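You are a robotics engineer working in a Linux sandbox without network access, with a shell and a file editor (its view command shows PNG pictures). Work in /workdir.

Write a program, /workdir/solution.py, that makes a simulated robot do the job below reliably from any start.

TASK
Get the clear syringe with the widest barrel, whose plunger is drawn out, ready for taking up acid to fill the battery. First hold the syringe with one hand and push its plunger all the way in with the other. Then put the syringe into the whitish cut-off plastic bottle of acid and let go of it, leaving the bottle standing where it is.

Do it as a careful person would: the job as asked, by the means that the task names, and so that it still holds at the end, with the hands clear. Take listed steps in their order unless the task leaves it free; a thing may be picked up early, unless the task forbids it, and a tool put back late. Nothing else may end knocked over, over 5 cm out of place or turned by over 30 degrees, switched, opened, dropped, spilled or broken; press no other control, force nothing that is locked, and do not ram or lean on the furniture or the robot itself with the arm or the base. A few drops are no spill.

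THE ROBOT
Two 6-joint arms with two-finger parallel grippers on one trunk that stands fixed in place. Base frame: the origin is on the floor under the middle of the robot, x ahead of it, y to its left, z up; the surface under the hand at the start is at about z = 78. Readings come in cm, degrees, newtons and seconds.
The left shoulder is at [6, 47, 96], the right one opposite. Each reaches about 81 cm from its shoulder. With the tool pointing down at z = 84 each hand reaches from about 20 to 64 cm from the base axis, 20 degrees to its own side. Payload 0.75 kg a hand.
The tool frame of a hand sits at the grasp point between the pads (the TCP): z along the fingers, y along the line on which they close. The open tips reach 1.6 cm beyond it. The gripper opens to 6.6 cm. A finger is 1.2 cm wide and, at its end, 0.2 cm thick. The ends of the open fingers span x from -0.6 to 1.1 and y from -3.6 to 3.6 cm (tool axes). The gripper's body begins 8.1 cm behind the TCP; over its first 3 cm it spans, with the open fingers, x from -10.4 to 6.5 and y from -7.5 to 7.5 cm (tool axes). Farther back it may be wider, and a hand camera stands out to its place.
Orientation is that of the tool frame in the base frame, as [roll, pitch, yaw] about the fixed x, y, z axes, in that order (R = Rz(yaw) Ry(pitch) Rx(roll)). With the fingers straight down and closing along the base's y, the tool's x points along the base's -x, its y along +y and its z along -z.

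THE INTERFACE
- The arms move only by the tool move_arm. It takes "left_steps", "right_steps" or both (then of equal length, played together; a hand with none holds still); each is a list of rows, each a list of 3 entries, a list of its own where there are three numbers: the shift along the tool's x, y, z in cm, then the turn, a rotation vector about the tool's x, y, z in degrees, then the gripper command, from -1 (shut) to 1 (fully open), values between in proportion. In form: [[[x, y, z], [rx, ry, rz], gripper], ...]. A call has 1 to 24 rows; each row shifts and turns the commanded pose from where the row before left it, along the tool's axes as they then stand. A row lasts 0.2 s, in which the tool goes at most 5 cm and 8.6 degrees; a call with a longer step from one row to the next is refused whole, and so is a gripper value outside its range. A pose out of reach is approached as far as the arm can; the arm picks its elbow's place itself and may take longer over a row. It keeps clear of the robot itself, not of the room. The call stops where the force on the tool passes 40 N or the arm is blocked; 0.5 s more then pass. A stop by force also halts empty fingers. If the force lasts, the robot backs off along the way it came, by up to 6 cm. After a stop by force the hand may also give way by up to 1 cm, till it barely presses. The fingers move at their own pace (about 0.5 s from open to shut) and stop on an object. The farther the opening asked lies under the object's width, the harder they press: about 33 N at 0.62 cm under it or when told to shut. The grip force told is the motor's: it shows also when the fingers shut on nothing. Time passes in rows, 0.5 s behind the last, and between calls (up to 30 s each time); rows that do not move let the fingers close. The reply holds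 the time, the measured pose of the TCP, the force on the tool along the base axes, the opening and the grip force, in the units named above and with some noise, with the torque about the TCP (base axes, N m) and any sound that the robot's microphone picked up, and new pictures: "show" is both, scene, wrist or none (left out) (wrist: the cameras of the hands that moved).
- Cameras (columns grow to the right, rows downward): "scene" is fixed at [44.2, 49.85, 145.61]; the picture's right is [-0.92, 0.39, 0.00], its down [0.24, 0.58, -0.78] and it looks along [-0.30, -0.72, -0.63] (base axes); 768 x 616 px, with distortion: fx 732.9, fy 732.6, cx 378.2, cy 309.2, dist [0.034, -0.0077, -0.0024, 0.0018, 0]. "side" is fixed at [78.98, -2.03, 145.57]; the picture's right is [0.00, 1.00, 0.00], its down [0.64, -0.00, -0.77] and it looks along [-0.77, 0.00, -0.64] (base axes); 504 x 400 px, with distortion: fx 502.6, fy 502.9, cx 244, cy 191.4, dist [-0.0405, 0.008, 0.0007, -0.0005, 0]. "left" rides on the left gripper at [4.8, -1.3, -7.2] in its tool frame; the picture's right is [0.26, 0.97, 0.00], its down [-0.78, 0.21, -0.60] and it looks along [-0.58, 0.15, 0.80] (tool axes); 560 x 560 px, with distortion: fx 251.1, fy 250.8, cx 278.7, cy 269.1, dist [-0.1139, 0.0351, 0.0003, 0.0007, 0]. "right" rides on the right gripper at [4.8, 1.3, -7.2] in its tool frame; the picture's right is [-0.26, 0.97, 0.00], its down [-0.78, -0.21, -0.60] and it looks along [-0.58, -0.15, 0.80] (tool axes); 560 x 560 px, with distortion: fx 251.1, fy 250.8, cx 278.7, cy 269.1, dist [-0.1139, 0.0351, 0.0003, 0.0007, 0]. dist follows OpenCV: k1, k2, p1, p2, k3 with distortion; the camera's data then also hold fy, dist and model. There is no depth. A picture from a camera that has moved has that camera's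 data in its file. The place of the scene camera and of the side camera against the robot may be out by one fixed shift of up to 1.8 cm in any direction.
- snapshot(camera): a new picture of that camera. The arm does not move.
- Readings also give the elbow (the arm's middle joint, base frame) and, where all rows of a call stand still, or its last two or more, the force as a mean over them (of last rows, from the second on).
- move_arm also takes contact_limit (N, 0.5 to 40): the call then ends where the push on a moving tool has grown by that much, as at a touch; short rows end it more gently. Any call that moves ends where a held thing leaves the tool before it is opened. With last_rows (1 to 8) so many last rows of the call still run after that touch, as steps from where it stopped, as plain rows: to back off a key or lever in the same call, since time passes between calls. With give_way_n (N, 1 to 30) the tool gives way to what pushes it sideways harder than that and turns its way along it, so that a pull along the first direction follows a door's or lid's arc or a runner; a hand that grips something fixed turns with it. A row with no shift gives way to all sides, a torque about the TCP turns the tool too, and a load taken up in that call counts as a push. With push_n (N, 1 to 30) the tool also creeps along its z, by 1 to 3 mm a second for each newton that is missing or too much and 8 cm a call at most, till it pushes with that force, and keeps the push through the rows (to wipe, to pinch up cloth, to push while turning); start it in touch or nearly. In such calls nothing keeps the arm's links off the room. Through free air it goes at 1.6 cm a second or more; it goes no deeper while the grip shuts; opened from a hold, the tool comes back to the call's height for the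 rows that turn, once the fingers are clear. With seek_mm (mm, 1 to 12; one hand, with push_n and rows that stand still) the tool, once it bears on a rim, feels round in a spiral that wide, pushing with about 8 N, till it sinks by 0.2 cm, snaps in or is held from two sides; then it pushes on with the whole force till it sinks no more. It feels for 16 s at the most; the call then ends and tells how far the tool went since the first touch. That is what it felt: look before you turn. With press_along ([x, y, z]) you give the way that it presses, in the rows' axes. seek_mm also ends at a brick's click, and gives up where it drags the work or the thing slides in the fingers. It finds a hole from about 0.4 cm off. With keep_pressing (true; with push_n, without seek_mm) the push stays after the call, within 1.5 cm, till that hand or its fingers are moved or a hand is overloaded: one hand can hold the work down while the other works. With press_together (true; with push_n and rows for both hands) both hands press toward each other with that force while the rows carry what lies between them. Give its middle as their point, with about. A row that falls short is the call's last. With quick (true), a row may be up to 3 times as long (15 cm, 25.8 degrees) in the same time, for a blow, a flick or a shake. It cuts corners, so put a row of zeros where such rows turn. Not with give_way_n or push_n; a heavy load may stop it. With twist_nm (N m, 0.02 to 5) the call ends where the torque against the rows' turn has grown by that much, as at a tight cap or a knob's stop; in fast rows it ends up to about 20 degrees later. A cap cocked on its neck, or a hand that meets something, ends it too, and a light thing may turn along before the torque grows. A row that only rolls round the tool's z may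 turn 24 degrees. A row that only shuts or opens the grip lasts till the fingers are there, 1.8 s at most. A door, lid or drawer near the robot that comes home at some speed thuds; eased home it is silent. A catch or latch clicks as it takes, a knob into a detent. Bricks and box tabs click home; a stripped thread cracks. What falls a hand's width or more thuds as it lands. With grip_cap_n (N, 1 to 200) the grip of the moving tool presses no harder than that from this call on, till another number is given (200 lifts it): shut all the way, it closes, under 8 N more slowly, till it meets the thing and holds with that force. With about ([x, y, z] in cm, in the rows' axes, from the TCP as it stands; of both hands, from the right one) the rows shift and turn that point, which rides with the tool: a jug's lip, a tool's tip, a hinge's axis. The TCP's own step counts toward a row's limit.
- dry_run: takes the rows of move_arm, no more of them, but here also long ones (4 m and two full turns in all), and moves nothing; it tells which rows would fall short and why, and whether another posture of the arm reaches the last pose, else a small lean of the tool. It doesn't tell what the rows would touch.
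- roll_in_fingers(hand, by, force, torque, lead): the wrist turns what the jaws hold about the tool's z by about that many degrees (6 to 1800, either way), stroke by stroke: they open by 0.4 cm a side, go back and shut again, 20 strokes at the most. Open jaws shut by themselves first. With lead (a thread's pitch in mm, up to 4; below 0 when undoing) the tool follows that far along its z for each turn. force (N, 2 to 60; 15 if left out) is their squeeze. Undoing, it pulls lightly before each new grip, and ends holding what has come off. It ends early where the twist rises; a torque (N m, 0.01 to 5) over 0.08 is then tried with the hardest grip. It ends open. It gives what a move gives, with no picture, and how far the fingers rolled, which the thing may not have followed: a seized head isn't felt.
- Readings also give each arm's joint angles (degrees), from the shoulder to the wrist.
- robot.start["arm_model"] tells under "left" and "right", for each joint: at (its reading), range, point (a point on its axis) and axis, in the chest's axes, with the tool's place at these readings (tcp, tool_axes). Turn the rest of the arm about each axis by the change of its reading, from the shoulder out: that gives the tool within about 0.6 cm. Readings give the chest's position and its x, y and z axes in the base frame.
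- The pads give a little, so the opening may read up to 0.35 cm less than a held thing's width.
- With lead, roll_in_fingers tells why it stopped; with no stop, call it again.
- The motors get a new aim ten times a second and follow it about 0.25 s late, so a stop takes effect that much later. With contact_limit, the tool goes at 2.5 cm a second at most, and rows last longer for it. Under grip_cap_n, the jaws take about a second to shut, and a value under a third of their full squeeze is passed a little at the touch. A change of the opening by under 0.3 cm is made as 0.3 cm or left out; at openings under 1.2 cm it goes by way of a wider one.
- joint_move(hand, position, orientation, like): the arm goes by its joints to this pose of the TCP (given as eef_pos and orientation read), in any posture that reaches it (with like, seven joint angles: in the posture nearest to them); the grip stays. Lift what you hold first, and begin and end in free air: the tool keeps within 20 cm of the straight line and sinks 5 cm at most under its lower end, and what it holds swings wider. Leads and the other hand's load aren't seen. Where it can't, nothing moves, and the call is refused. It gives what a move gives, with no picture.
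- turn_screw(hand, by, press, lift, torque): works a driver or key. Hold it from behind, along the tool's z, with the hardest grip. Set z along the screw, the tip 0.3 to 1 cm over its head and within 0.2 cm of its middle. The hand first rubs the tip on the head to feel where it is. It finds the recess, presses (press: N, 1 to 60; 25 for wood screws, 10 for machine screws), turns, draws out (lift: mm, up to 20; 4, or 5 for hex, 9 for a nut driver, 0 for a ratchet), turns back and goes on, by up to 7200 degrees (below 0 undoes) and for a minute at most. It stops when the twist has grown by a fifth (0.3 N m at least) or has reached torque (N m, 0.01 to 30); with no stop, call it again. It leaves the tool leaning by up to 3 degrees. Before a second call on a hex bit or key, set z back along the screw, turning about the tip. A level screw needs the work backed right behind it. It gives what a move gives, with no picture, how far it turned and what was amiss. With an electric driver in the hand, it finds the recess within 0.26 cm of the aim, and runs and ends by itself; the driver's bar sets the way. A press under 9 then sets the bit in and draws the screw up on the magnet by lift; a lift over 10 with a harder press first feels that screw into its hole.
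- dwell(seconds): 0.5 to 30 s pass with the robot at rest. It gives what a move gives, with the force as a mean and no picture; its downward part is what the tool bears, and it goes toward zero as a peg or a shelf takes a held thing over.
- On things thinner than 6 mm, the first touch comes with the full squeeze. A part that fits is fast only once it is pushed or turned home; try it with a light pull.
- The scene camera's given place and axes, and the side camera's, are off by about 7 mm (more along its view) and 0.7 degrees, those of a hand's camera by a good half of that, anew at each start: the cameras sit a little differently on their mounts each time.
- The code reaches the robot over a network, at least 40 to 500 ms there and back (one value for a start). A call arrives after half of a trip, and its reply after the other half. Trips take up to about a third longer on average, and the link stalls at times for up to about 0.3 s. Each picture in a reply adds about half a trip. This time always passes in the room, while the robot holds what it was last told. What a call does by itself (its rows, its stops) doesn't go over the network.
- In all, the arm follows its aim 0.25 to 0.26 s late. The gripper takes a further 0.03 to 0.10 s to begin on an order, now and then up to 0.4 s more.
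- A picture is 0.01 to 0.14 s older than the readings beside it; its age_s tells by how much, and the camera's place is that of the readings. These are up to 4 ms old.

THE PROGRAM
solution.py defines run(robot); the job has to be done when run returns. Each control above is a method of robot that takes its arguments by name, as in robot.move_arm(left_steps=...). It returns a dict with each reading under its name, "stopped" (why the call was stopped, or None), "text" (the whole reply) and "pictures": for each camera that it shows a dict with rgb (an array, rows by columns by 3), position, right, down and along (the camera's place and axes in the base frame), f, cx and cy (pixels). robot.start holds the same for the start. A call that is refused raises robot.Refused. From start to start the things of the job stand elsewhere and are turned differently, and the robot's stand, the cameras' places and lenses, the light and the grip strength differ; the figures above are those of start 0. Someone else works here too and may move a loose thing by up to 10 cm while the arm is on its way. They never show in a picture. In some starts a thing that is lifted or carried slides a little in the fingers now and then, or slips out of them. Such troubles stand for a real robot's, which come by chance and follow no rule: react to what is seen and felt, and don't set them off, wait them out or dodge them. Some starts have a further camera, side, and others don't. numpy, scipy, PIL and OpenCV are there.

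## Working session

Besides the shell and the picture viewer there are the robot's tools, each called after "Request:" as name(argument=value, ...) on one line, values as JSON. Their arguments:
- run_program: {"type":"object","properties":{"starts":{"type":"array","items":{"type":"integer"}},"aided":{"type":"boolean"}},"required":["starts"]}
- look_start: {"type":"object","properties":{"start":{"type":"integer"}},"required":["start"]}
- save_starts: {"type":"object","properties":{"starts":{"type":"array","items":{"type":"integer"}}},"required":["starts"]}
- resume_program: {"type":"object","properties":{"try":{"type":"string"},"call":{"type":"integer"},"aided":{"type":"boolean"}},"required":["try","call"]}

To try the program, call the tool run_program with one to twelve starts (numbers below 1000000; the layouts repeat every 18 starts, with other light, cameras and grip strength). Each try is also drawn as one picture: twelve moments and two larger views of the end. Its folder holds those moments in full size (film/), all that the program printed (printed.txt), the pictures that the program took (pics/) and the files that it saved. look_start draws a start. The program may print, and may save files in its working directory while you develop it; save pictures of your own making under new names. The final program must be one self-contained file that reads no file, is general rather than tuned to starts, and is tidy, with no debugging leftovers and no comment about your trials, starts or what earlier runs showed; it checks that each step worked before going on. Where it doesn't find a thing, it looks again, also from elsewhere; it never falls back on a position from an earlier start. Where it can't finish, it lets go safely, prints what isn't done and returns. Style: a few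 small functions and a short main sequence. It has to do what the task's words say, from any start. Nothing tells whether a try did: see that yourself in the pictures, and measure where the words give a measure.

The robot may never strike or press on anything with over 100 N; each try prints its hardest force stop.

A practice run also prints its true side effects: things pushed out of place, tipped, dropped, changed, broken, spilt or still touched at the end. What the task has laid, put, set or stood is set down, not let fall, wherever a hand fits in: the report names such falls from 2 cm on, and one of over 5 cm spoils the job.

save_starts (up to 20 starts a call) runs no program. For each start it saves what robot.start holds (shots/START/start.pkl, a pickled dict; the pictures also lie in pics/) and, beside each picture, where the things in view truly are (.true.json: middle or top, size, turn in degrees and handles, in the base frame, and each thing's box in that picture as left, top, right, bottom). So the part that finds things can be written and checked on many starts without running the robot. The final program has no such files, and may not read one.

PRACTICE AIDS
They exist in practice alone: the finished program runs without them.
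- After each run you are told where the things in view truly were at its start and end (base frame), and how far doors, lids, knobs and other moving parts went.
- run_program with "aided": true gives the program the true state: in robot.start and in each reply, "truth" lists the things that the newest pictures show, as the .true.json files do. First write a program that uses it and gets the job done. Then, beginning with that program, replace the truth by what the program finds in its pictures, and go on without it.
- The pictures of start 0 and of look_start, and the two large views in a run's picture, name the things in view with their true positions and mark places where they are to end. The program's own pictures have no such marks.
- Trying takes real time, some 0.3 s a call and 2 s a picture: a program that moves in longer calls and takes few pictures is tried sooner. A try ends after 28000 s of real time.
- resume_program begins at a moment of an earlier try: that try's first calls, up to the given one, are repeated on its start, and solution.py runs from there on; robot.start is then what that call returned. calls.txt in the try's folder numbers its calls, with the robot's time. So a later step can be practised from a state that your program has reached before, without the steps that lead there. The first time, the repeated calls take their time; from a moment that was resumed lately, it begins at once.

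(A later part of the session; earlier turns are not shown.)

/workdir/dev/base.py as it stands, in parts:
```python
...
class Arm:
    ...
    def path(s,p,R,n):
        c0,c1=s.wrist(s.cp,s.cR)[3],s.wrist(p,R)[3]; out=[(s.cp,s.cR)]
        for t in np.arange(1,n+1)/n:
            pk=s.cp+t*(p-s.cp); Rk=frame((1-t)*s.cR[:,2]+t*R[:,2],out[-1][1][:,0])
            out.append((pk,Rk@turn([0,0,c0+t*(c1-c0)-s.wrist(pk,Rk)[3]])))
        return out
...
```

```bash
cd /workdir && mkdir -p src && cat > src/a_vision.py <<'E'
"""Push the syringe's plunger in and put the syringe into the bottle of acid.

One hand (the holder) lifts the syringe by its barrel and holds it needle down. The other (the
pusher) presses the plunger home with its shut fingertips, takes the syringe over by its rear end
and lowers it into the bottle, so that no finger gets into the acid. Lengths in cm, angles in degrees.
"""
from itertools import product
from typing import NamedTuple

import cv2
import numpy as np
from scipy.spatial.transform import Rotation

AHEAD, LEFT, UP = np.eye(3)
TABLE = 78.0
MAT_DEPTH = 27.0                       # of the black mat along the bench's front edge
RIM, BOTTLE_HALF = TABLE + 12.3, np.array([4.9, 3.6])

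# Places along the syringe's axis (its z), from the finger flange toward the plunger.
NEEDLE, HUB, BARREL_GRIP, REAR_GRIP, THUMB_REST = -9.2, -6.3, -3.0, -0.7, 1.2
STROKE, AXIS_HEIGHT = 4.2, 0.75

# In the tool frame: the point between the fingertips, and one finger's edge as its camera sees it.
TIP = np.array([0.25, 0.0, 1.6])
FINGER_EDGE = np.array([[1.5, 2.11, -2.75], [0.74, 0.02, 1.55], [-0.24, 0.05, 1.65],
                        [-2.83, 0.71, -5.29], [-2.64, 0.72, -5.69]])
# Outermost points of the fingers, gripper body, cameras and wrist, from the fingertips.
HAND = np.array([[x, side * y, z] for side in (-1, 1) for x, y, z in [
    (0, 2.5, -1.5), (0, 6, -6), (3, 3, -7), (-3, 3, -7), (6.5, 1.5, -8.5), (3.5, 7.5, -9.7), (-3.5, 7.5, -9.7),
    (-7, 2.5, -9.7), (-10.7, 2.5, -9.7), (-11.5, 2.5, -14), (4, 4, -16), (-4, 4, -16), (5, 5, -22), (-5, 5, -22)]])
OPEN = 6.6

RANDOM = np.random.default_rng(0)


class Trouble(Exception):
    """A step did not work."""


# ---------------------------------------------------------------- geometry

class Pose(NamedTuple):
    p: np.ndarray
    R: np.ndarray

    @property
    def z(self):
        return self.R[:, 2]

    def at(self, points):
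        return self.p + np.asarray(points) @ self.R.T

    def moved(self, shift):
        return Pose(self.p + shift, self.R)

    def advanced(self, distance):
        return self.moved(distance * self.z)

    def inverse(self):
        return Pose(-self.p @ self.R, self.R.T)

    def __matmul__(self, other):
        return Pose(self.at(other.p), self.R @ other.R)


class Seen(NamedTuple):
    score: float
    pose: Pose
    drawn: float = 0.0


def unit(v):
    return v / np.linalg.norm(v, axis=-1, keepdims=True)


def level(v):
    return unit(v * [1, 1, 0])


def turn(rotation_vector):
    return Rotation.from_rotvec(rotation_vector, degrees=True).as_matrix()


def frame(z, x):
    """Axes with this z, and x as near to the given one as can be."""
    z = unit(z)
    x = unit(x - (x @ z) * z)
    return np.column_stack([x, np.cross(z, x), z])


def circle(count):
    angles = np.arange(count) * 2 * np.pi / count
    return np.column_stack([np.cos(angles), np.sin(angles), 0 * angles])


def prism(section, *levels):
    """Corners of a solid that has this section at each (scale, height)."""
    return np.vstack([section * scale + UP * height for scale, height in levels])


def bench_grid(step):
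    x, y = np.meshgrid(np.arange(16, 85, step), np.arange(-60, 60, step), indexing="ij")
    return np.stack([x, y, np.full_like(x, TABLE)], axis=-1)


def best(sightings):
    return max(sightings, key=lambda seen: seen.score, default=Seen(0.0, None))


# ---------------------------------------------------------------- seeing

class View:
    """A picture and its camera."""

    def __init__(self, picture, shift=0.0):
        self.camera = picture
        self.place = np.asarray(picture["position"]) + shift
        self.axes = np.array([picture[name] for name in ("right", "down", "along")])
        self.rgb = cv2.GaussianBlur(np.float32(picture["rgb"]), (0, 0), 0.7)
        self.light = self.rgb[..., 1:].mean(axis=2)

    def project(self, points):
        c = self.camera
        x, y, depth = np.moveaxis((points - self.place) @ self.axes.T, -1, 0)
        x, y = x / np.maximum(depth, 0.1), y / np.maximum(depth, 0.1)
        k1, k2, p1, p2, k3 = c.get("dist", np.zeros(5))
        r2 = np.minimum(x * x + y * y, 3.0)
        gain = 1 + r2 * (k1 + r2 * (k2 + r2 * k3))
        u = x * gain + 2 * p1 * x * y + p2 * (r2 + 2 * x * x)
        v = y * gain + 2 * p2 * x * y + p1 * (r2 + 2 * y * y)
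        return np.stack([c["f"] * u + c["cx"], c.get("fy", c["f"]) * v + c["cy"]], axis=-1)

    def light_at(self, points):
        return sample(self.light, self.project(points))


def sample(image, pixels):
    """The image's values at these pixels; NaN outside it."""
    table = np.float32(np.clip(pixels, -9, 9999)).reshape(-1, pixels.shape[-2], 2)
    return cv2.remap(image, table, None, cv2.INTER_LINEAR, borderValue=np.nan).reshape(pixels.shape[:-1])


def contrast(inside, outside):
    step = np.nan_to_num(inside - outside)
    return step / (np.abs(step) + 25)


def peaks(values, size, count):
    """Indices of the highest local maxima."""
    values = np.float32(np.nan_to_num(values))
    rows, columns = np.nonzero((values >= cv2.dilate(values, np.ones((size, size)))) & (values > 0))
    order = np.argsort(-values[rows, columns])[:count]
    return rows[order], columns[order]


def outline(parts, solid):
    """Points round convex parts (or along open lines), as weights of the corners, with outward normals."""
    corners = np.float32(np.vstack(parts))
    chains = np.split(np.arange(len(corners)), np.cumsum([len(part) for part in parts])[:-1])
    if solid:
        hulls = [chain[cv2.convexHull(corners[chain], returnPoints=False)[:, 0]] for chain in chains]
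        chains = [np.append(hull, hull[0]) for hull in hulls]
    gap = max(sum(cv2.arcLength(corners[chain], False) for chain in chains) / 150, 1e-3)
    weights, normals, one = [np.zeros(len(corners))], [np.zeros(2)], np.eye(len(corners))
    for chain in chains:
        sides = np.diff(corners[chain], axis=0)
        lengths = np.linalg.norm(sides, axis=1)
        ends = np.cumsum(lengths)
        others = [corners[other] for other in chains if solid and other is not chain]
        for way in np.arange(gap / 2, ends[-1], gap):
            i = np.searchsorted(ends, way)
            share = (ends[i] - way) / lengths[i]
            weight = share * one[chain[i]] + (1 - share) * one[chain[i + 1]]
            if all(cv2.pointPolygonTest(other, tuple(weight @ corners), True) < -0.5 for other in others):
                weights.append(weight)
                normals.append(sides[i, ::-1] * [1, -1] / lengths[i])
    return np.array(weights), np.array(normals)


def fit(view, shape, spread, solid=True, rounds=20, count=400):
    """The parameters near zero at which a shape's outline is most clearly light inside and dark outside."""
    mean, covariance = np.zeros(len(spread)), np.eye(len(spread))
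    for k in range(rounds):
        tries = RANDOM.multivariate_normal(mean, covariance, count * (5 if k < 2 else 1))
        tries[0] = mean
        parts = [view.project(part) for part in shape(tries * spread)]
        weights, normals = outline([part[0] for part in parts], solid)
        pixels = weights @ np.concatenate(parts, axis=1)
        across = normals * np.clip(np.std(((pixels - pixels[0]) * normals).sum(axis=2)), 1.2, 6)
        scores = contrast(sample(view.light, pixels - across), sample(view.light, pixels + across)).mean(axis=1)
        elite = tries[np.argsort(0.002 * (tries ** 2).sum(axis=1) - scores)[:count // 10]]
        covariance = 0.7 * (elite - mean).T @ (elite - mean) / len(elite) + 0.3 * covariance
        mean = elite.mean(axis=0)
    return mean * spread, float(scores[0])


def fit_pose(view, parts, guess, spread):
    """Fit a solid near a guessed pose; spread is for shifts and turns along its own axes, then for its shape."""
    def shape(q):
        axes = (guess.R @ turn(q[:, 3:6])).transpose(0, 2, 1)
        return [part @ axes + guess.at(q[:, None, :3]) for part in parts(q[:, 6:])]
    q, score = fit(view, shape, spread)
    return score, guess @ Pose(q[:3], turn(q[3:6])), q[6:]


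def fit_syringe(view, guess, drawn, shifts, turns, slide=0.0):
    def parts(extra):
        out = (drawn + extra)[:, :, None] * UP
        flange = np.array([[1.4, 0.8, 0], [-1.4, 0.8, 0], [-1.4, -0.8, 0], [1.4, -0.8, 0]])
        return [prism(circle(16), (0.77, THUMB_REST), (0.77, THUMB_REST - 0.18)) + out,
                prism(circle(4), (0.33, THUMB_REST - 0.18), (0.33, -4.72)) + out,
                prism(flange, (1, 0), (1, -0.15)), prism(circle(8), (0.37, HUB + 0.6), (0.2, HUB - 0.7))]
    score, pose, extra = fit_pose(view, parts, guess, [*shifts, *turns, slide])
    return Seen(score, pose, drawn + extra[0])


def fit_bottle(view, guess, shifts, yaw):
    section = np.sign(circle(24)) * np.abs(circle(24)) ** 0.7 * [*BOTTLE_HALF, 0]
    body = prism(section, (0.9, 0), (1, 0.8), (1, RIM - TABLE))
    return Seen(*fit_pose(view, lambda extra: [body], guess, [*shifts, 0, 0, yaw])[:2])


def search_syringe(view):
    """Look over the whole bench for a turquoise hub with a white plunger in line with it."""
    grid, ways = bench_grid(0.2) + AXIS_HEIGHT * UP, circle(180)
    tint = np.nan_to_num(sample(view.rgb[..., 1:].min(axis=2) - view.rgb[..., 0], view.project(grid)))
    tint = cv2.GaussianBlur(tint, (0, 0), 1.5) - cv2.GaussianBlur(tint, (0, 0), 6)
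    spots = peaks(tint, 9, 60)
    rods = np.arange(2, 11, 0.3)[:, None, None] * ways
    aside = np.cross(UP, ways)
    guesses = []
    for hub, strength in zip(grid[spots], tint[spots]):
        beside = np.maximum(view.light_at(hub + rods + aside), view.light_at(hub + rods - aside))
        ridge = np.nan_to_num(view.light_at(hub + rods) - beside).mean(axis=0)
        way = ridge.argmax()
        guesses.append(Seen(ridge[way] * strength ** 0.5, Pose(hub - HUB * ways[way], frame(ways[way], aside[way]))))
    guesses.sort(key=lambda guess: -guess.score)
    return best(fit_syringe(view, guess.pose, drawn, [0.2, 0.5, 0.3], [1, 2, 3], 0.6)
                for guess, drawn in product(guesses[:3], (0.5, STROKE - 1)))


def search_bottle(view):
    """Look over the whole bench for a pale column that stands on the dark mat."""
    grid = bench_grid(0.7)
    near = level(view.place - grid)
    aside = np.cross(UP, near)
    wall = [view.light_at(grid + 3 * near + side * aside + height * UP)
            for side, height in product((-2.5, 0, 2.5), (1.5, 4.5, 7.5, 10.5))]
    mat = [view.light_at(grid + 6.5 * (x * aside + y * near)) for x, y, _ in circle(12)[:7]]
    pale, dark = np.sort(wall, axis=0)[2], np.sort(mat, axis=0)[3]
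    return best(fit_bottle(view, Pose(foot, turn(yaw * UP)), [1.2, 1.2, 0.3], 25)
                for foot, yaw in product(grid[peaks((pale - dark) / (dark + 30), 11, 4)], (0, 90)))


def mat_front(views):
    """The x of the bench's front edge, from where the black mat meets the brown wood behind it."""
    grid = bench_grid(0.5)[:, 40:180]
    brown = 0
    for view in views:
        tint = (view.rgb[..., 0] - view.light) / (view.rgb[..., 0] + view.light + 40)
        top = sample(np.clip(tint, -0.03, 0.15), view.project(grid))
        brown += np.nan_to_num(top[6:] - top[:-6]).mean(axis=1)
    return grid[3 + np.convolve(brown, np.ones(5), "same").argmax(), 0, 0] - MAT_DEPTH
E
cat > dev/t7.py <<'E'
import sys,pickle,time,json,glob; sys.path.insert(0,'src'); sys.path.insert(0,'dev')
from a_vision import *
np.set_printoptions(precision=1, suppress=True, linewidth=200)
cams=sys.argv[1].split(',')
for s in map(int,sys.argv[2:]):
    d=pickle.load(open(f'shots/{s}/start.pkl','rb')); T={}
    for f in glob.glob(f'shots/{s}/pics/*.true.json'):
        T.update({o['name']:o for o in json.load(open(f))['things']})
    a=np.array(T['wide syringe plunger']['axis']);fl=np.array(T['wide syringe']['centre'])+4.6*a;b=T['cut-off plastic bottle']
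    card=T.get('white business card',{'centre':[0]})['centre'][0]
    line=f"{s} front {mat_front([View(p) for p in d['pictures'].values()])} {mat_front([View(d['pictures'][c]) for c in ('scene','left','right')])} ({card-31.8:.0f})"
    for c in cams:
        if c not in d['pictures']: continue
        v=View(d['pictures'][c]);t=time.time();S=search_syringe(v);t1=time.time();B=search_bottle(v);t2=time.time()
        line+=f" | {c} S {S.score:.2f} {np.linalg.norm((S.pose.p-fl)[:2]):.1f} {np.degrees(np.arccos(np.clip(S.pose.z@unit(a),-1,1))):.0f}d {S.drawn:.1f}"
        if B.pose is not None: line+=f" B {B.score:.2f} {np.linalg.norm((B.pose.p-b['centre'])[:2]):.1f} {(np.degrees(np.arctan2(B.pose.R[1,0],B.pose.R[0,0]))-b['yaw']+90)%180-90:.0f}d"
    print(line,f'{t1-t:.1f} {t2-t1:.1f}')
E
python3 dev/t7.py scene,side,right $(seq 0 17)
```

```text
0 front 21.0 21.0 (20) | scene S 0.84 3.2 2d 3.6 B 0.80 3.2 4d | side S 0.84 0.5 1d 3.6 B 0.82 0.3 1d | right S 0.81 1.8 3d 3.6 B 0.63 1.7 3d 0.9 1.0
1 front 19.0 19.5 (20) | scene S 0.83 0.6 1d 3.6 B 0.78 0.6 2d | side S 0.82 1.2 1d 3.8 B 0.80 0.5 0d | right S 0.81 1.6 3d 3.6 B 0.34 12.6 83d 0.8 0.9
2 front 20.0 19.0 (20) | scene S 0.80 2.2 0d 3.8 B 0.74 0.7 1d | side S 0.81 1.2 1d 3.6 B 0.74 1.7 2d | right S 0.82 4.0 2d 3.3 B 0.58 2.1 -2d 0.8 1.0
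3 front 39.0 39.0 (-32) | scene S 0.80 1.8 2d 3.6 B 0.82 1.5 0d | side S 0.79 0.7 1d 3.5 B 0.79 0.5 2d | right S 0.76 2.1 3d 3.6 B 0.74 2.1 0d 0.9 0.9
4 front 23.5 23.5 (25) | scene S 0.83 1.2 1d 3.7 B 0.75 1.2 0d | side S 0.84 1.4 1d 3.6 B 0.79 1.0 0d | right S 0.42 23.1 83d 1.7 B 0.38 26.1 -40d 0.9 1.0
5 front 24.0 23.5 (25) | scene S 0.83 0.8 0d 3.7 B 0.65 1.0 0d | side S 0.80 1.7 1d 3.7 B 0.78 1.0 -0d | right S 0.78 1.6 2d 3.6 B 0.22 69.9 87d 0.8 0.9
6 front 20.0 20.5 (20) | scene S 0.82 2.1 1d 3.7 B 0.68 1.6 -1d | side S 0.81 0.4 1d 3.7 B 0.80 0.2 0d | right S 0.83 1.7 2d 3.7 B 0.80 1.4 -2d 0.8 0.9
7 front 25.0 25.0 (25) | scene S 0.82 0.5 1d 3.6 B 0.77 0.3 0d | side S 0.80 0.8 1d 3.9 B 0.70 0.4 -1d | right S 0.74 2.9 2d 3.6 B 0.72 2.4 3d 0.8 1.0
8 front 19.5 19.5 (-32) | scene S 0.82 0.3 1d 3.5 B 0.79 0.1 2d | side S 0.80 0.8 1d 3.8 B 0.48 0.8 -3d | right S 0.41 57.4 112d 2.7 B 0.50 50.8 -81d 0.9 1.0
9 front 19.0 19.5 (20) | scene S 0.82 1.5 0d 3.8 B 0.78 0.5 0d | side S 0.82 0.5 1d 3.6 B 0.78 0.7 1d | right S 0.44 76.7 97d 4.2 B 0.35 70.4 -30d 0.8 0.9
10 front 24.5 24.0 (25) | scene S 0.79 0.3 1d 3.7 B 0.73 0.3 4d | side S 0.81 0.3 1d 3.6 B 0.79 0.8 -0d | right S 0.29 2.6 1d -1.9 B 0.71 0.4 -4d 0.8 0.9
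11 front 19.5 19.5 (-32) | scene S 0.77 1.3 1d 3.9 B 0.65 0.9 0d | side S 0.81 0.9 2d 3.6 B 0.79 1.1 5d | right S 0.84 1.5 1d 3.6 B 0.35 15.7 38d 0.8 0.9
12 front 19.0 19.5 (20) | scene S 0.83 0.9 0d 3.7 B 0.78 0.4 -2d | side S 0.83 1.0 1d 3.6 B 0.81 0.9 -1d | right S 0.80 2.7 2d 3.5 B 0.57 2.7 -4d 0.8 0.9
13 front 23.5 26.5 (25) | scene S 0.84 1.3 0d 3.7 B 0.82 1.2 0d | side S 0.83 0.7 1d 3.7 B 0.79 0.9 -3d | right S 0.46 30.3 65d -2.2 B 0.62 1.2 -1d 0.8 0.9
14 front 19.5 20.0 (20) | scene S 0.82 0.5 1d 3.6 B 0.81 0.4 2d | side S 0.80 0.8 1d 3.7 B 0.30 41.0 -46d | right S 0.81 2.4 3d 3.8 B 0.54 2.2 -3d 0.9 1.0
15 front 34.5 32.5 (-32) | scene S 0.79 0.8 1d 3.8 B 0.69 0.4 0d | side S 0.75 0.2 2d 3.5 B 0.74 0.1 -0d | right S 0.76 2.9 2d 3.5 B 0.44 29.3 -78d 0.8 1.0
16 front 44.5 45.0 (-32) | scene S 0.82 0.5 1d 3.8 B 0.82 0.8 2d | side S 0.74 1.1 2d 3.7 B 0.77 1.0 2d | right S 0.33 59.2 82d 3.7 B 0.68 0.4 -4d 0.8 1.0
17 front 19.5 19.5 (20) | scene S 0.81 0.4 1d 3.7 B 0.76 0.6 -0d | side S 0.77 0.9 1d 3.7 B 0.76 0.2 2d | right S 0.77 1.0 3d 3.6 B 0.37 17.3 -1d 0.9 1.0
```

Request:
save_starts(starts=[18,19,20,21,22,23,24,25,26,27,28,29,30,31,32,33,34,35])

```text
shots/18: start.pkl, pics/000_scene.true.json, pics/000_right.true.json, pics/000_left.true.json, pics/000_side.true.json
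shots/19: start.pkl, pics/000_scene.true.json, pics/000_right.true.json, pics/000_left.true.json, pics/000_side.true.json
shots/20: start.pkl, pics/000_scene.true.json, pics/000_right.true.json, pics/000_left.true.json, pics/000_side.true.json
shots/21: start.pkl, pics/000_scene.true.json, pics/000_right.true.json, pics/000_left.true.json, pics/000_side.true.json
shots/22: start.pkl, pics/000_scene.true.json, pics/000_right.true.json, pics/000_left.true.json, pics/000_side.true.json
shots/23: start.pkl, pics/000_scene.true.json, pics/000_right.true.json, pics/000_left.true.json, pics/000_side.true.json
shots/24: start.pkl, pics/000_scene.true.json, pics/000_right.true.json, pics/000_left.true.json, pics/000_side.true.json
shots/25: start.pkl, pics/000_scene.true.json, pics/000_right.true.json, pics/000_left.true.json, pics/000_side.true.json
shots/26: start.pkl, pics/000_scene.true.json, pics/000_right.true.json, pics/000_left.true.json, pics/000_side.true.json
shots/27: start.pkl, pics/000_scene.true.json, pics/000_right.true.json, pics/000_left.true.json, pics/000_side.true.json
shots/28: start.pkl, pics/000_scene.true.json, pics/000_right.true.json, pics/000_left.true.json, pics/000_side.true.json
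shots/29: start.pkl, pics/000_scene.true.json, pics/000_right.true.json, pics/000_left.true.json, pics/000_side.true.json
shots/30: start.pkl, pics/000_scene.true.json, pics/000_right.true.json, pics/000_left.true.json, pics/000_side.true.json
shots/31: start.pkl, pics/000_scene.true.json, pics/000_right.true.json, pics/000_left.true.json, pics/000_side.true.json
shots/32: start.pkl, pics/000_scene.true.json, pics/000_right.true.json, pics/000_left.true.json, pics/000_side.true.json
shots/33: start.pkl, pics/000_scene.true.json, pics/000_right.true.json, pics/000_left.true.json, pics/000_side.true.json
shots/34: start.pkl, pics/000_scene.true.json, pics/000_right.true.json, pics/000_left.true.json, pics/000_side.true.json
shots/35: start.pkl, pics/000_scene.true.json, pics/000_right.true.json, pics/000_left.true.json, pics/000_side.true.json
```

```bash
cd /workdir && ls -la . src dev runs && cat src/a_vision.py
```

```text
.:
total 36
drwxr-xr-x  8 agent agent 4096 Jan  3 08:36 .
drwxr-xr-x 22 root  root  4096 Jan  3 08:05 ..
drwxr-xr-x  2 agent agent 4096 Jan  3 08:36 dev
drwxr-xr-x  2 agent agent 4096 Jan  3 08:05 pics
drwxr-xr-x  9 agent agent 4096 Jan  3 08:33 runs
drwxr-xr-x 38 agent agent 4096 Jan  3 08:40 shots
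-rw-r--r--  1 agent agent 3705 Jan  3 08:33 solution.py
drwxr-xr-x  2 agent agent 4096 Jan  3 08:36 src
drwxr-xr-x  3 agent agent 4096 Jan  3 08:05 start0

dev:
total 16296
drwxr-xr-x 2 agent agent    4096 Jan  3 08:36 .
drwxr-xr-x 8 agent agent    4096 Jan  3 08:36 ..
-rw-r--r-- 1 agent agent 1250857 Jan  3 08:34 a.png
-rw-r--r-- 1 agent agent    3311 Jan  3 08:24 base.py
-rw-r--r-- 1 agent agent     622 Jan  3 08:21 crops.py
-rw-r--r-- 1 agent agent    1427 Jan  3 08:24 e2.py
-rw-r--r-- 1 agent agent    1350 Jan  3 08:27 e3.py
-rw-r--r-- 1 agent agent     394 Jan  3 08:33 e4.py
-rw-r--r-- 1 agent agent     624 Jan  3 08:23 kin.py
-rw-r--r-- 1 agent agent 4126627 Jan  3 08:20 m_left.png
-rw-r--r-- 1 agent agent 4303249 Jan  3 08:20 m_right.png
-rw-r--r-- 1 agent agent 3386664 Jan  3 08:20 m_scene.png
-rw-r--r-- 1 agent agent 3536030 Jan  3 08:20 m_side.png
-rw-r--r-- 1 agent agent     792 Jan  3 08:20 mont.py
-rw-r--r-- 1 agent agent     435 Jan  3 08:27 show.py
-rw-r--r-- 1 agent agent     896 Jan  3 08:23 t1.py
-rw-r--r-- 1 agent agent    1133 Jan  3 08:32 t2.py
-rw-r--r-- 1 agent agent     782 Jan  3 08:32 t3.py
-rw-r--r-- 1 agent agent    1572 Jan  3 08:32 t4.py
-rw-r--r-- 1 agent agent     878 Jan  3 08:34 t5.py
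-rw-r--r-- 1 agent agent    3641 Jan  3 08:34 t6.py
-rw-r--r-- 1 agent agent    1337 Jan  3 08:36 t7.py
-rw-r--r-- 1 agent agent    3834 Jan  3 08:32 vis.py

runs:
total 36
drwxr-xr-x 9 agent agent 4096 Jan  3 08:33 .
drwxr-xr-x 8 agent agent 4096 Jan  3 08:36 ..
drwxr-xr-x 4 agent agent 4096 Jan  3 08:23 002_start4
drwxr-xr-x 4 agent agent 4096 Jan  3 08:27 003_start4
drwxr-xr-x 4 agent agent 4096 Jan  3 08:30 004_start4
drwxr-xr-x 4 agent agent 4096 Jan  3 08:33 005_start16
drwxr-xr-x 4 agent agent 4096 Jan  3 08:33 005_start2
drwxr-xr-x 4 agent agent 4096 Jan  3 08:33 005_start4
drwxr-xr-x 4 agent agent 4096 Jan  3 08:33 005_start7

src:
total 20
drwxr-xr-x 2 agent agent  4096 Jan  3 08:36 .
drwxr-xr-x 8 agent agent  4096 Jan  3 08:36 ..
-rw-r--r-- 1 agent agent 11265 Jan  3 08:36 a_vision.py
"""Push the syringe's plunger in and put the syringe into the bottle of acid.

One hand (the holder) lifts the syringe by its barrel and holds it needle down. The other (the
pusher) presses the plunger home with its shut fingertips, takes the syringe over by its rear end
and lowers it into the bottle, so that no finger gets into the acid. Lengths in cm, angles in degrees.
"""
from itertools import product
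from typing import NamedTuple

import cv2
import numpy as np
from scipy.spatial.transform import Rotation

AHEAD, LEFT, UP = np.eye(3)
TABLE = 78.0
MAT_DEPTH = 27.0                       # of the black mat along the bench's front edge
RIM, BOTTLE_HALF = TABLE + 12.3, np.array([4.9, 3.6])

# Places along the syringe's axis (its z), from the finger flange toward the plunger.
NEEDLE, HUB, BARREL_GRIP, REAR_GRIP, THUMB_REST = -9.2, -6.3, -3.0, -0.7, 1.2
STROKE, AXIS_HEIGHT = 4.2, 0.75

# In the tool frame: the point between the fingertips, and one finger's edge as its camera sees it.
TIP = np.array([0.25, 0.0, 1.6])
FINGER_EDGE = np.array([[1.5, 2.11, -2.75], [0.74, 0.02, 1.55], [-0.24, 0.05, 1.65],
                        [-2.83, 0.71, -5.29], [-2.64, 0.72, -5.69]])
# Outermost points of the fingers, gripper body, cameras and wrist, from the fingertips.
HAND = np.array([[x, side * y, z] for side in (-1, 1) for x, y, z in [
    (0, 2.5, -1.5), (0, 6, -6), (3, 3, -7), (-3, 3, -7), (6.5, 1.5, -8.5), (3.5, 7.5, -9.7), (-3.5, 7.5, -9.7),
    (-7, 2.5, -9.7), (-10.7, 2.5, -9.7), (-11.5, 2.5, -14), (4, 4, -16), (-4, 4, -16), (5, 5, -22), (-5, 5, -22)]])
OPEN = 6.6

RANDOM = np.random.default_rng(0)


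class Trouble(Exception):
    """A step did not work."""


# ---------------------------------------------------------------- geometry

class Pose(NamedTuple):
    p: np.ndarray
    R: np.ndarray

    @property
    def z(self):
        return self.R[:, 2]

    def at(self, points):
        return self.p + np.asarray(points) @ self.R.T

    def moved(self, shift):
        return Pose(self.p + shift, self.R)

    def advanced(self, distance):
        return self.moved(distance * self.z)

    def inverse(self):
        return Pose(-self.p @ self.R, self.R.T)

    def __matmul__(self, other):
        return Pose(self.at(other.p), self.R @ other.R)


class Seen(NamedTuple):
    score: float
    pose: Pose
    drawn: float = 0.0


def unit(v):
    return v / np.linalg.norm(v, axis=-1, keepdims=True)


def level(v):
    return unit(v * [1, 1, 0])


def turn(rotation_vector):
    return Rotation.from_rotvec(rotation_vector, degrees=True).as_matrix()


def frame(z, x):
    """Axes with this z, and x as near to the given one as can be."""
    z = unit(z)
    x = unit(x - (x @ z) * z)
    return np.column_stack([x, np.cross(z, x), z])


def circle(count):
    angles = np.arange(count) * 2 * np.pi / count
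    return np.column_stack([np.cos(angles), np.sin(angles), 0 * angles])


def prism(section, *levels):
    """Corners of a solid that has this section at each (scale, height)."""
    return np.vstack([section * scale + UP * height for scale, height in levels])


def bench_grid(step):
    x, y = np.meshgrid(np.arange(16, 85, step), np.arange(-60, 60, step), indexing="ij")
    return np.stack([x, y, np.full_like(x, TABLE)], axis=-1)


def best(sightings):
    return max(sightings, key=lambda seen: seen.score, default=Seen(0.0, None))


# ---------------------------------------------------------------- seeing

class View:
    """A picture and its camera."""

    def __init__(self, picture, shift=0.0):
        self.camera = picture
        self.place = np.asarray(picture["position"]) + shift
        self.axes = np.array([picture[name] for name in ("right", "down", "along")])
        self.rgb = cv2.GaussianBlur(np.float32(picture["rgb"]), (0, 0), 0.7)
        self.light = self.rgb[..., 1:].mean(axis=2)

    def project(self, points):
        c = self.camera
        x, y, depth = np.moveaxis((points - self.place) @ self.axes.T, -1, 0)
        x, y = x / np.maximum(depth, 0.1), y / np.maximum(depth, 0.1)
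        k1, k2, p1, p2, k3 = c.get("dist", np.zeros(5))
        r2 = np.minimum(x * x + y * y, 3.0)
        gain = 1 + r2 * (k1 + r2 * (k2 + r2 * k3))
        u = x * gain + 2 * p1 * x * y + p2 * (r2 + 2 * x * x)
        v = y * gain + 2 * p2 * x * y + p1 * (r2 + 2 * y * y)
        return np.stack([c["f"] * u + c["cx"], c.get("fy", c["f"]) * v + c["cy"]], axis=-1)

    def light_at(self, points):
        return sample(self.light, self.project(points))


def sample(image, pixels):
    """The image's values at these pixels; NaN outside it."""
    table = np.float32(np.clip(pixels, -9, 9999)).reshape(-1, pixels.shape[-2], 2)
    return cv2.remap(image, table, None, cv2.INTER_LINEAR, borderValue=np.nan).reshape(pixels.shape[:-1])


def contrast(inside, outside):
    step = np.nan_to_num(inside - outside)
    return step / (np.abs(step) + 25)


def peaks(values, size, count):
    """Indices of the highest local maxima."""
    values = np.float32(np.nan_to_num(values))
    rows, columns = np.nonzero((values >= cv2.dilate(values, np.ones((size, size)))) & (values > 0))
    order = np.argsort(-values[rows, columns])[:count]
    return rows[order], columns[order]


def outline(parts, solid):
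    """Points round convex parts (or along open lines), as weights of the corners, with outward normals."""
    corners = np.float32(np.vstack(parts))
    chains = np.split(np.arange(len(corners)), np.cumsum([len(part) for part in parts])[:-1])
    if solid:
        hulls = [chain[cv2.convexHull(corners[chain], returnPoints=False)[:, 0]] for chain in chains]
        chains = [np.append(hull, hull[0]) for hull in hulls]
    gap = max(sum(cv2.arcLength(corners[chain], False) for chain in chains) / 150, 1e-3)
    weights, normals, one = [np.zeros(len(corners))], [np.zeros(2)], np.eye(len(corners))
    for chain in chains:
        sides = np.diff(corners[chain], axis=0)
        lengths = np.linalg.norm(sides, axis=1)
        ends = np.cumsum(lengths)
        others = [corners[other] for other in chains if solid and other is not chain]
        for way in np.arange(gap / 2, ends[-1], gap):
            i = np.searchsorted(ends, way)
            share = (ends[i] - way) / lengths[i]
            weight = share * one[chain[i]] + (1 - share) * one[chain[i + 1]]
            if all(cv2.pointPolygonTest(other, tuple(weight @ corners), True) < -0.5 for other in others):
                weights.append(weight)
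                normals.append(sides[i, ::-1] * [1, -1] / lengths[i])
    return np.array(weights), np.array(normals)


def fit(view, shape, spread, solid=True, rounds=20, count=400):
    """The parameters near zero at which a shape's outline is most clearly light inside and dark outside."""
    mean, covariance = np.zeros(len(spread)), np.eye(len(spread))
    for k in range(rounds):
        tries = RANDOM.multivariate_normal(mean, covariance, count * (5 if k < 2 else 1))
        tries[0] = mean
        parts = [view.project(part) for part in shape(tries * spread)]
        weights, normals = outline([part[0] for part in parts], solid)
        pixels = weights @ np.concatenate(parts, axis=1)
        across = normals * np.clip(np.std(((pixels - pixels[0]) * normals).sum(axis=2)), 1.2, 6)
        scores = contrast(sample(view.light, pixels - across), sample(view.light, pixels + across)).mean(axis=1)
        elite = tries[np.argsort(0.002 * (tries ** 2).sum(axis=1) - scores)[:count // 10]]
        covariance = 0.7 * (elite - mean).T @ (elite - mean) / len(elite) + 0.3 * covariance
        mean = elite.mean(axis=0)
    return mean * spread, float(scores[0])


def fit_pose(view, parts, guess, spread):
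    """Fit a solid near a guessed pose; spread is for shifts and turns along its own axes, then for its shape."""
    def shape(q):
        axes = (guess.R @ turn(q[:, 3:6])).transpose(0, 2, 1)
        return [part @ axes + guess.at(q[:, None, :3]) for part in parts(q[:, 6:])]
    q, score = fit(view, shape, spread)
    return score, guess @ Pose(q[:3], turn(q[3:6])), q[6:]


def fit_syringe(view, guess, drawn, shifts, turns, slide=0.0):
    def parts(extra):
        out = (drawn + extra)[:, :, None] * UP
        flange = np.array([[1.4, 0.8, 0], [-1.4, 0.8, 0], [-1.4, -0.8, 0], [1.4, -0.8, 0]])
        return [prism(circle(16), (0.77, THUMB_REST), (0.77, THUMB_REST - 0.18)) + out,
                prism(circle(4), (0.33, THUMB_REST - 0.18), (0.33, -4.72)) + out,
                prism(flange, (1, 0), (1, -0.15)), prism(circle(8), (0.37, HUB + 0.6), (0.2, HUB - 0.7))]
    score, pose, extra = fit_pose(view, parts, guess, [*shifts, *turns, slide])
    return Seen(score, pose, drawn + extra[0])


def fit_bottle(view, guess, shifts, yaw):
    section = np.sign(circle(24)) * np.abs(circle(24)) ** 0.7 * [*BOTTLE_HALF, 0]
    body = prism(section, (0.9, 0), (1, 0.8), (1, RIM - TABLE))
    return Seen(*fit_pose(view, lambda extra: [body], guess, [*shifts, 0, 0, yaw])[:2])


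def search_syringe(view):
    """Look over the whole bench for a turquoise hub with a white plunger in line with it."""
    grid, ways = bench_grid(0.2) + AXIS_HEIGHT * UP, circle(180)
    tint = np.nan_to_num(sample(view.rgb[..., 1:].min(axis=2) - view.rgb[..., 0], view.project(grid)))
    tint = cv2.GaussianBlur(tint, (0, 0), 1.5) - cv2.GaussianBlur(tint, (0, 0), 6)
    spots = peaks(tint, 9, 60)
    rods = np.arange(2, 11, 0.3)[:, None, None] * ways
    aside = np.cross(UP, ways)
    guesses = []
    for hub, strength in zip(grid[spots], tint[spots]):
        beside = np.maximum(view.light_at(hub + rods + aside), view.light_at(hub + rods - aside))
        ridge = np.nan_to_num(view.light_at(hub + rods) - beside).mean(axis=0)
        way = ridge.argmax()
        guesses.append(Seen(ridge[way] * strength ** 0.5, Pose(hub - HUB * ways[way], frame(ways[way], aside[way]))))
    guesses.sort(key=lambda guess: -guess.score)
    return best(fit_syringe(view, guess.pose, drawn, [0.2, 0.5, 0.3], [1, 2, 3], 0.6)
                for guess, drawn in product(guesses[:3], (0.5, STROKE - 1)))


def search_bottle(view):
    """Look over the whole bench for a pale column that stands on the dark mat."""
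    grid = bench_grid(0.7)
    near = level(view.place - grid)
    aside = np.cross(UP, near)
    wall = [view.light_at(grid + 3 * near + side * aside + height * UP)
            for side, height in product((-2.5, 0, 2.5), (1.5, 4.5, 7.5, 10.5))]
    mat = [view.light_at(grid + 6.5 * (x * aside + y * near)) for x, y, _ in circle(12)[:7]]
    pale, dark = np.sort(wall, axis=0)[2], np.sort(mat, axis=0)[3]
    return best(fit_bottle(view, Pose(foot, turn(yaw * UP)), [1.2, 1.2, 0.3], 25)
                for foot, yaw in product(grid[peaks((pale - dark) / (dark + 30), 11, 4)], (0, 90)))


def mat_front(views):
    """The x of the bench's front edge, from where the black mat meets the brown wood behind it."""
    grid = bench_grid(0.5)[:, 40:180]
    brown = 0
    for view in views:
        tint = (view.rgb[..., 0] - view.light) / (view.rgb[..., 0] + view.light + 40)
        top = sample(np.clip(tint, -0.03, 0.15), view.project(grid))
        brown += np.nan_to_num(top[6:] - top[:-6]).mean(axis=1)
    return grid[3 + np.convolve(brown, np.ones(5), "same").argmax(), 0, 0] - MAT_DEPTH
```

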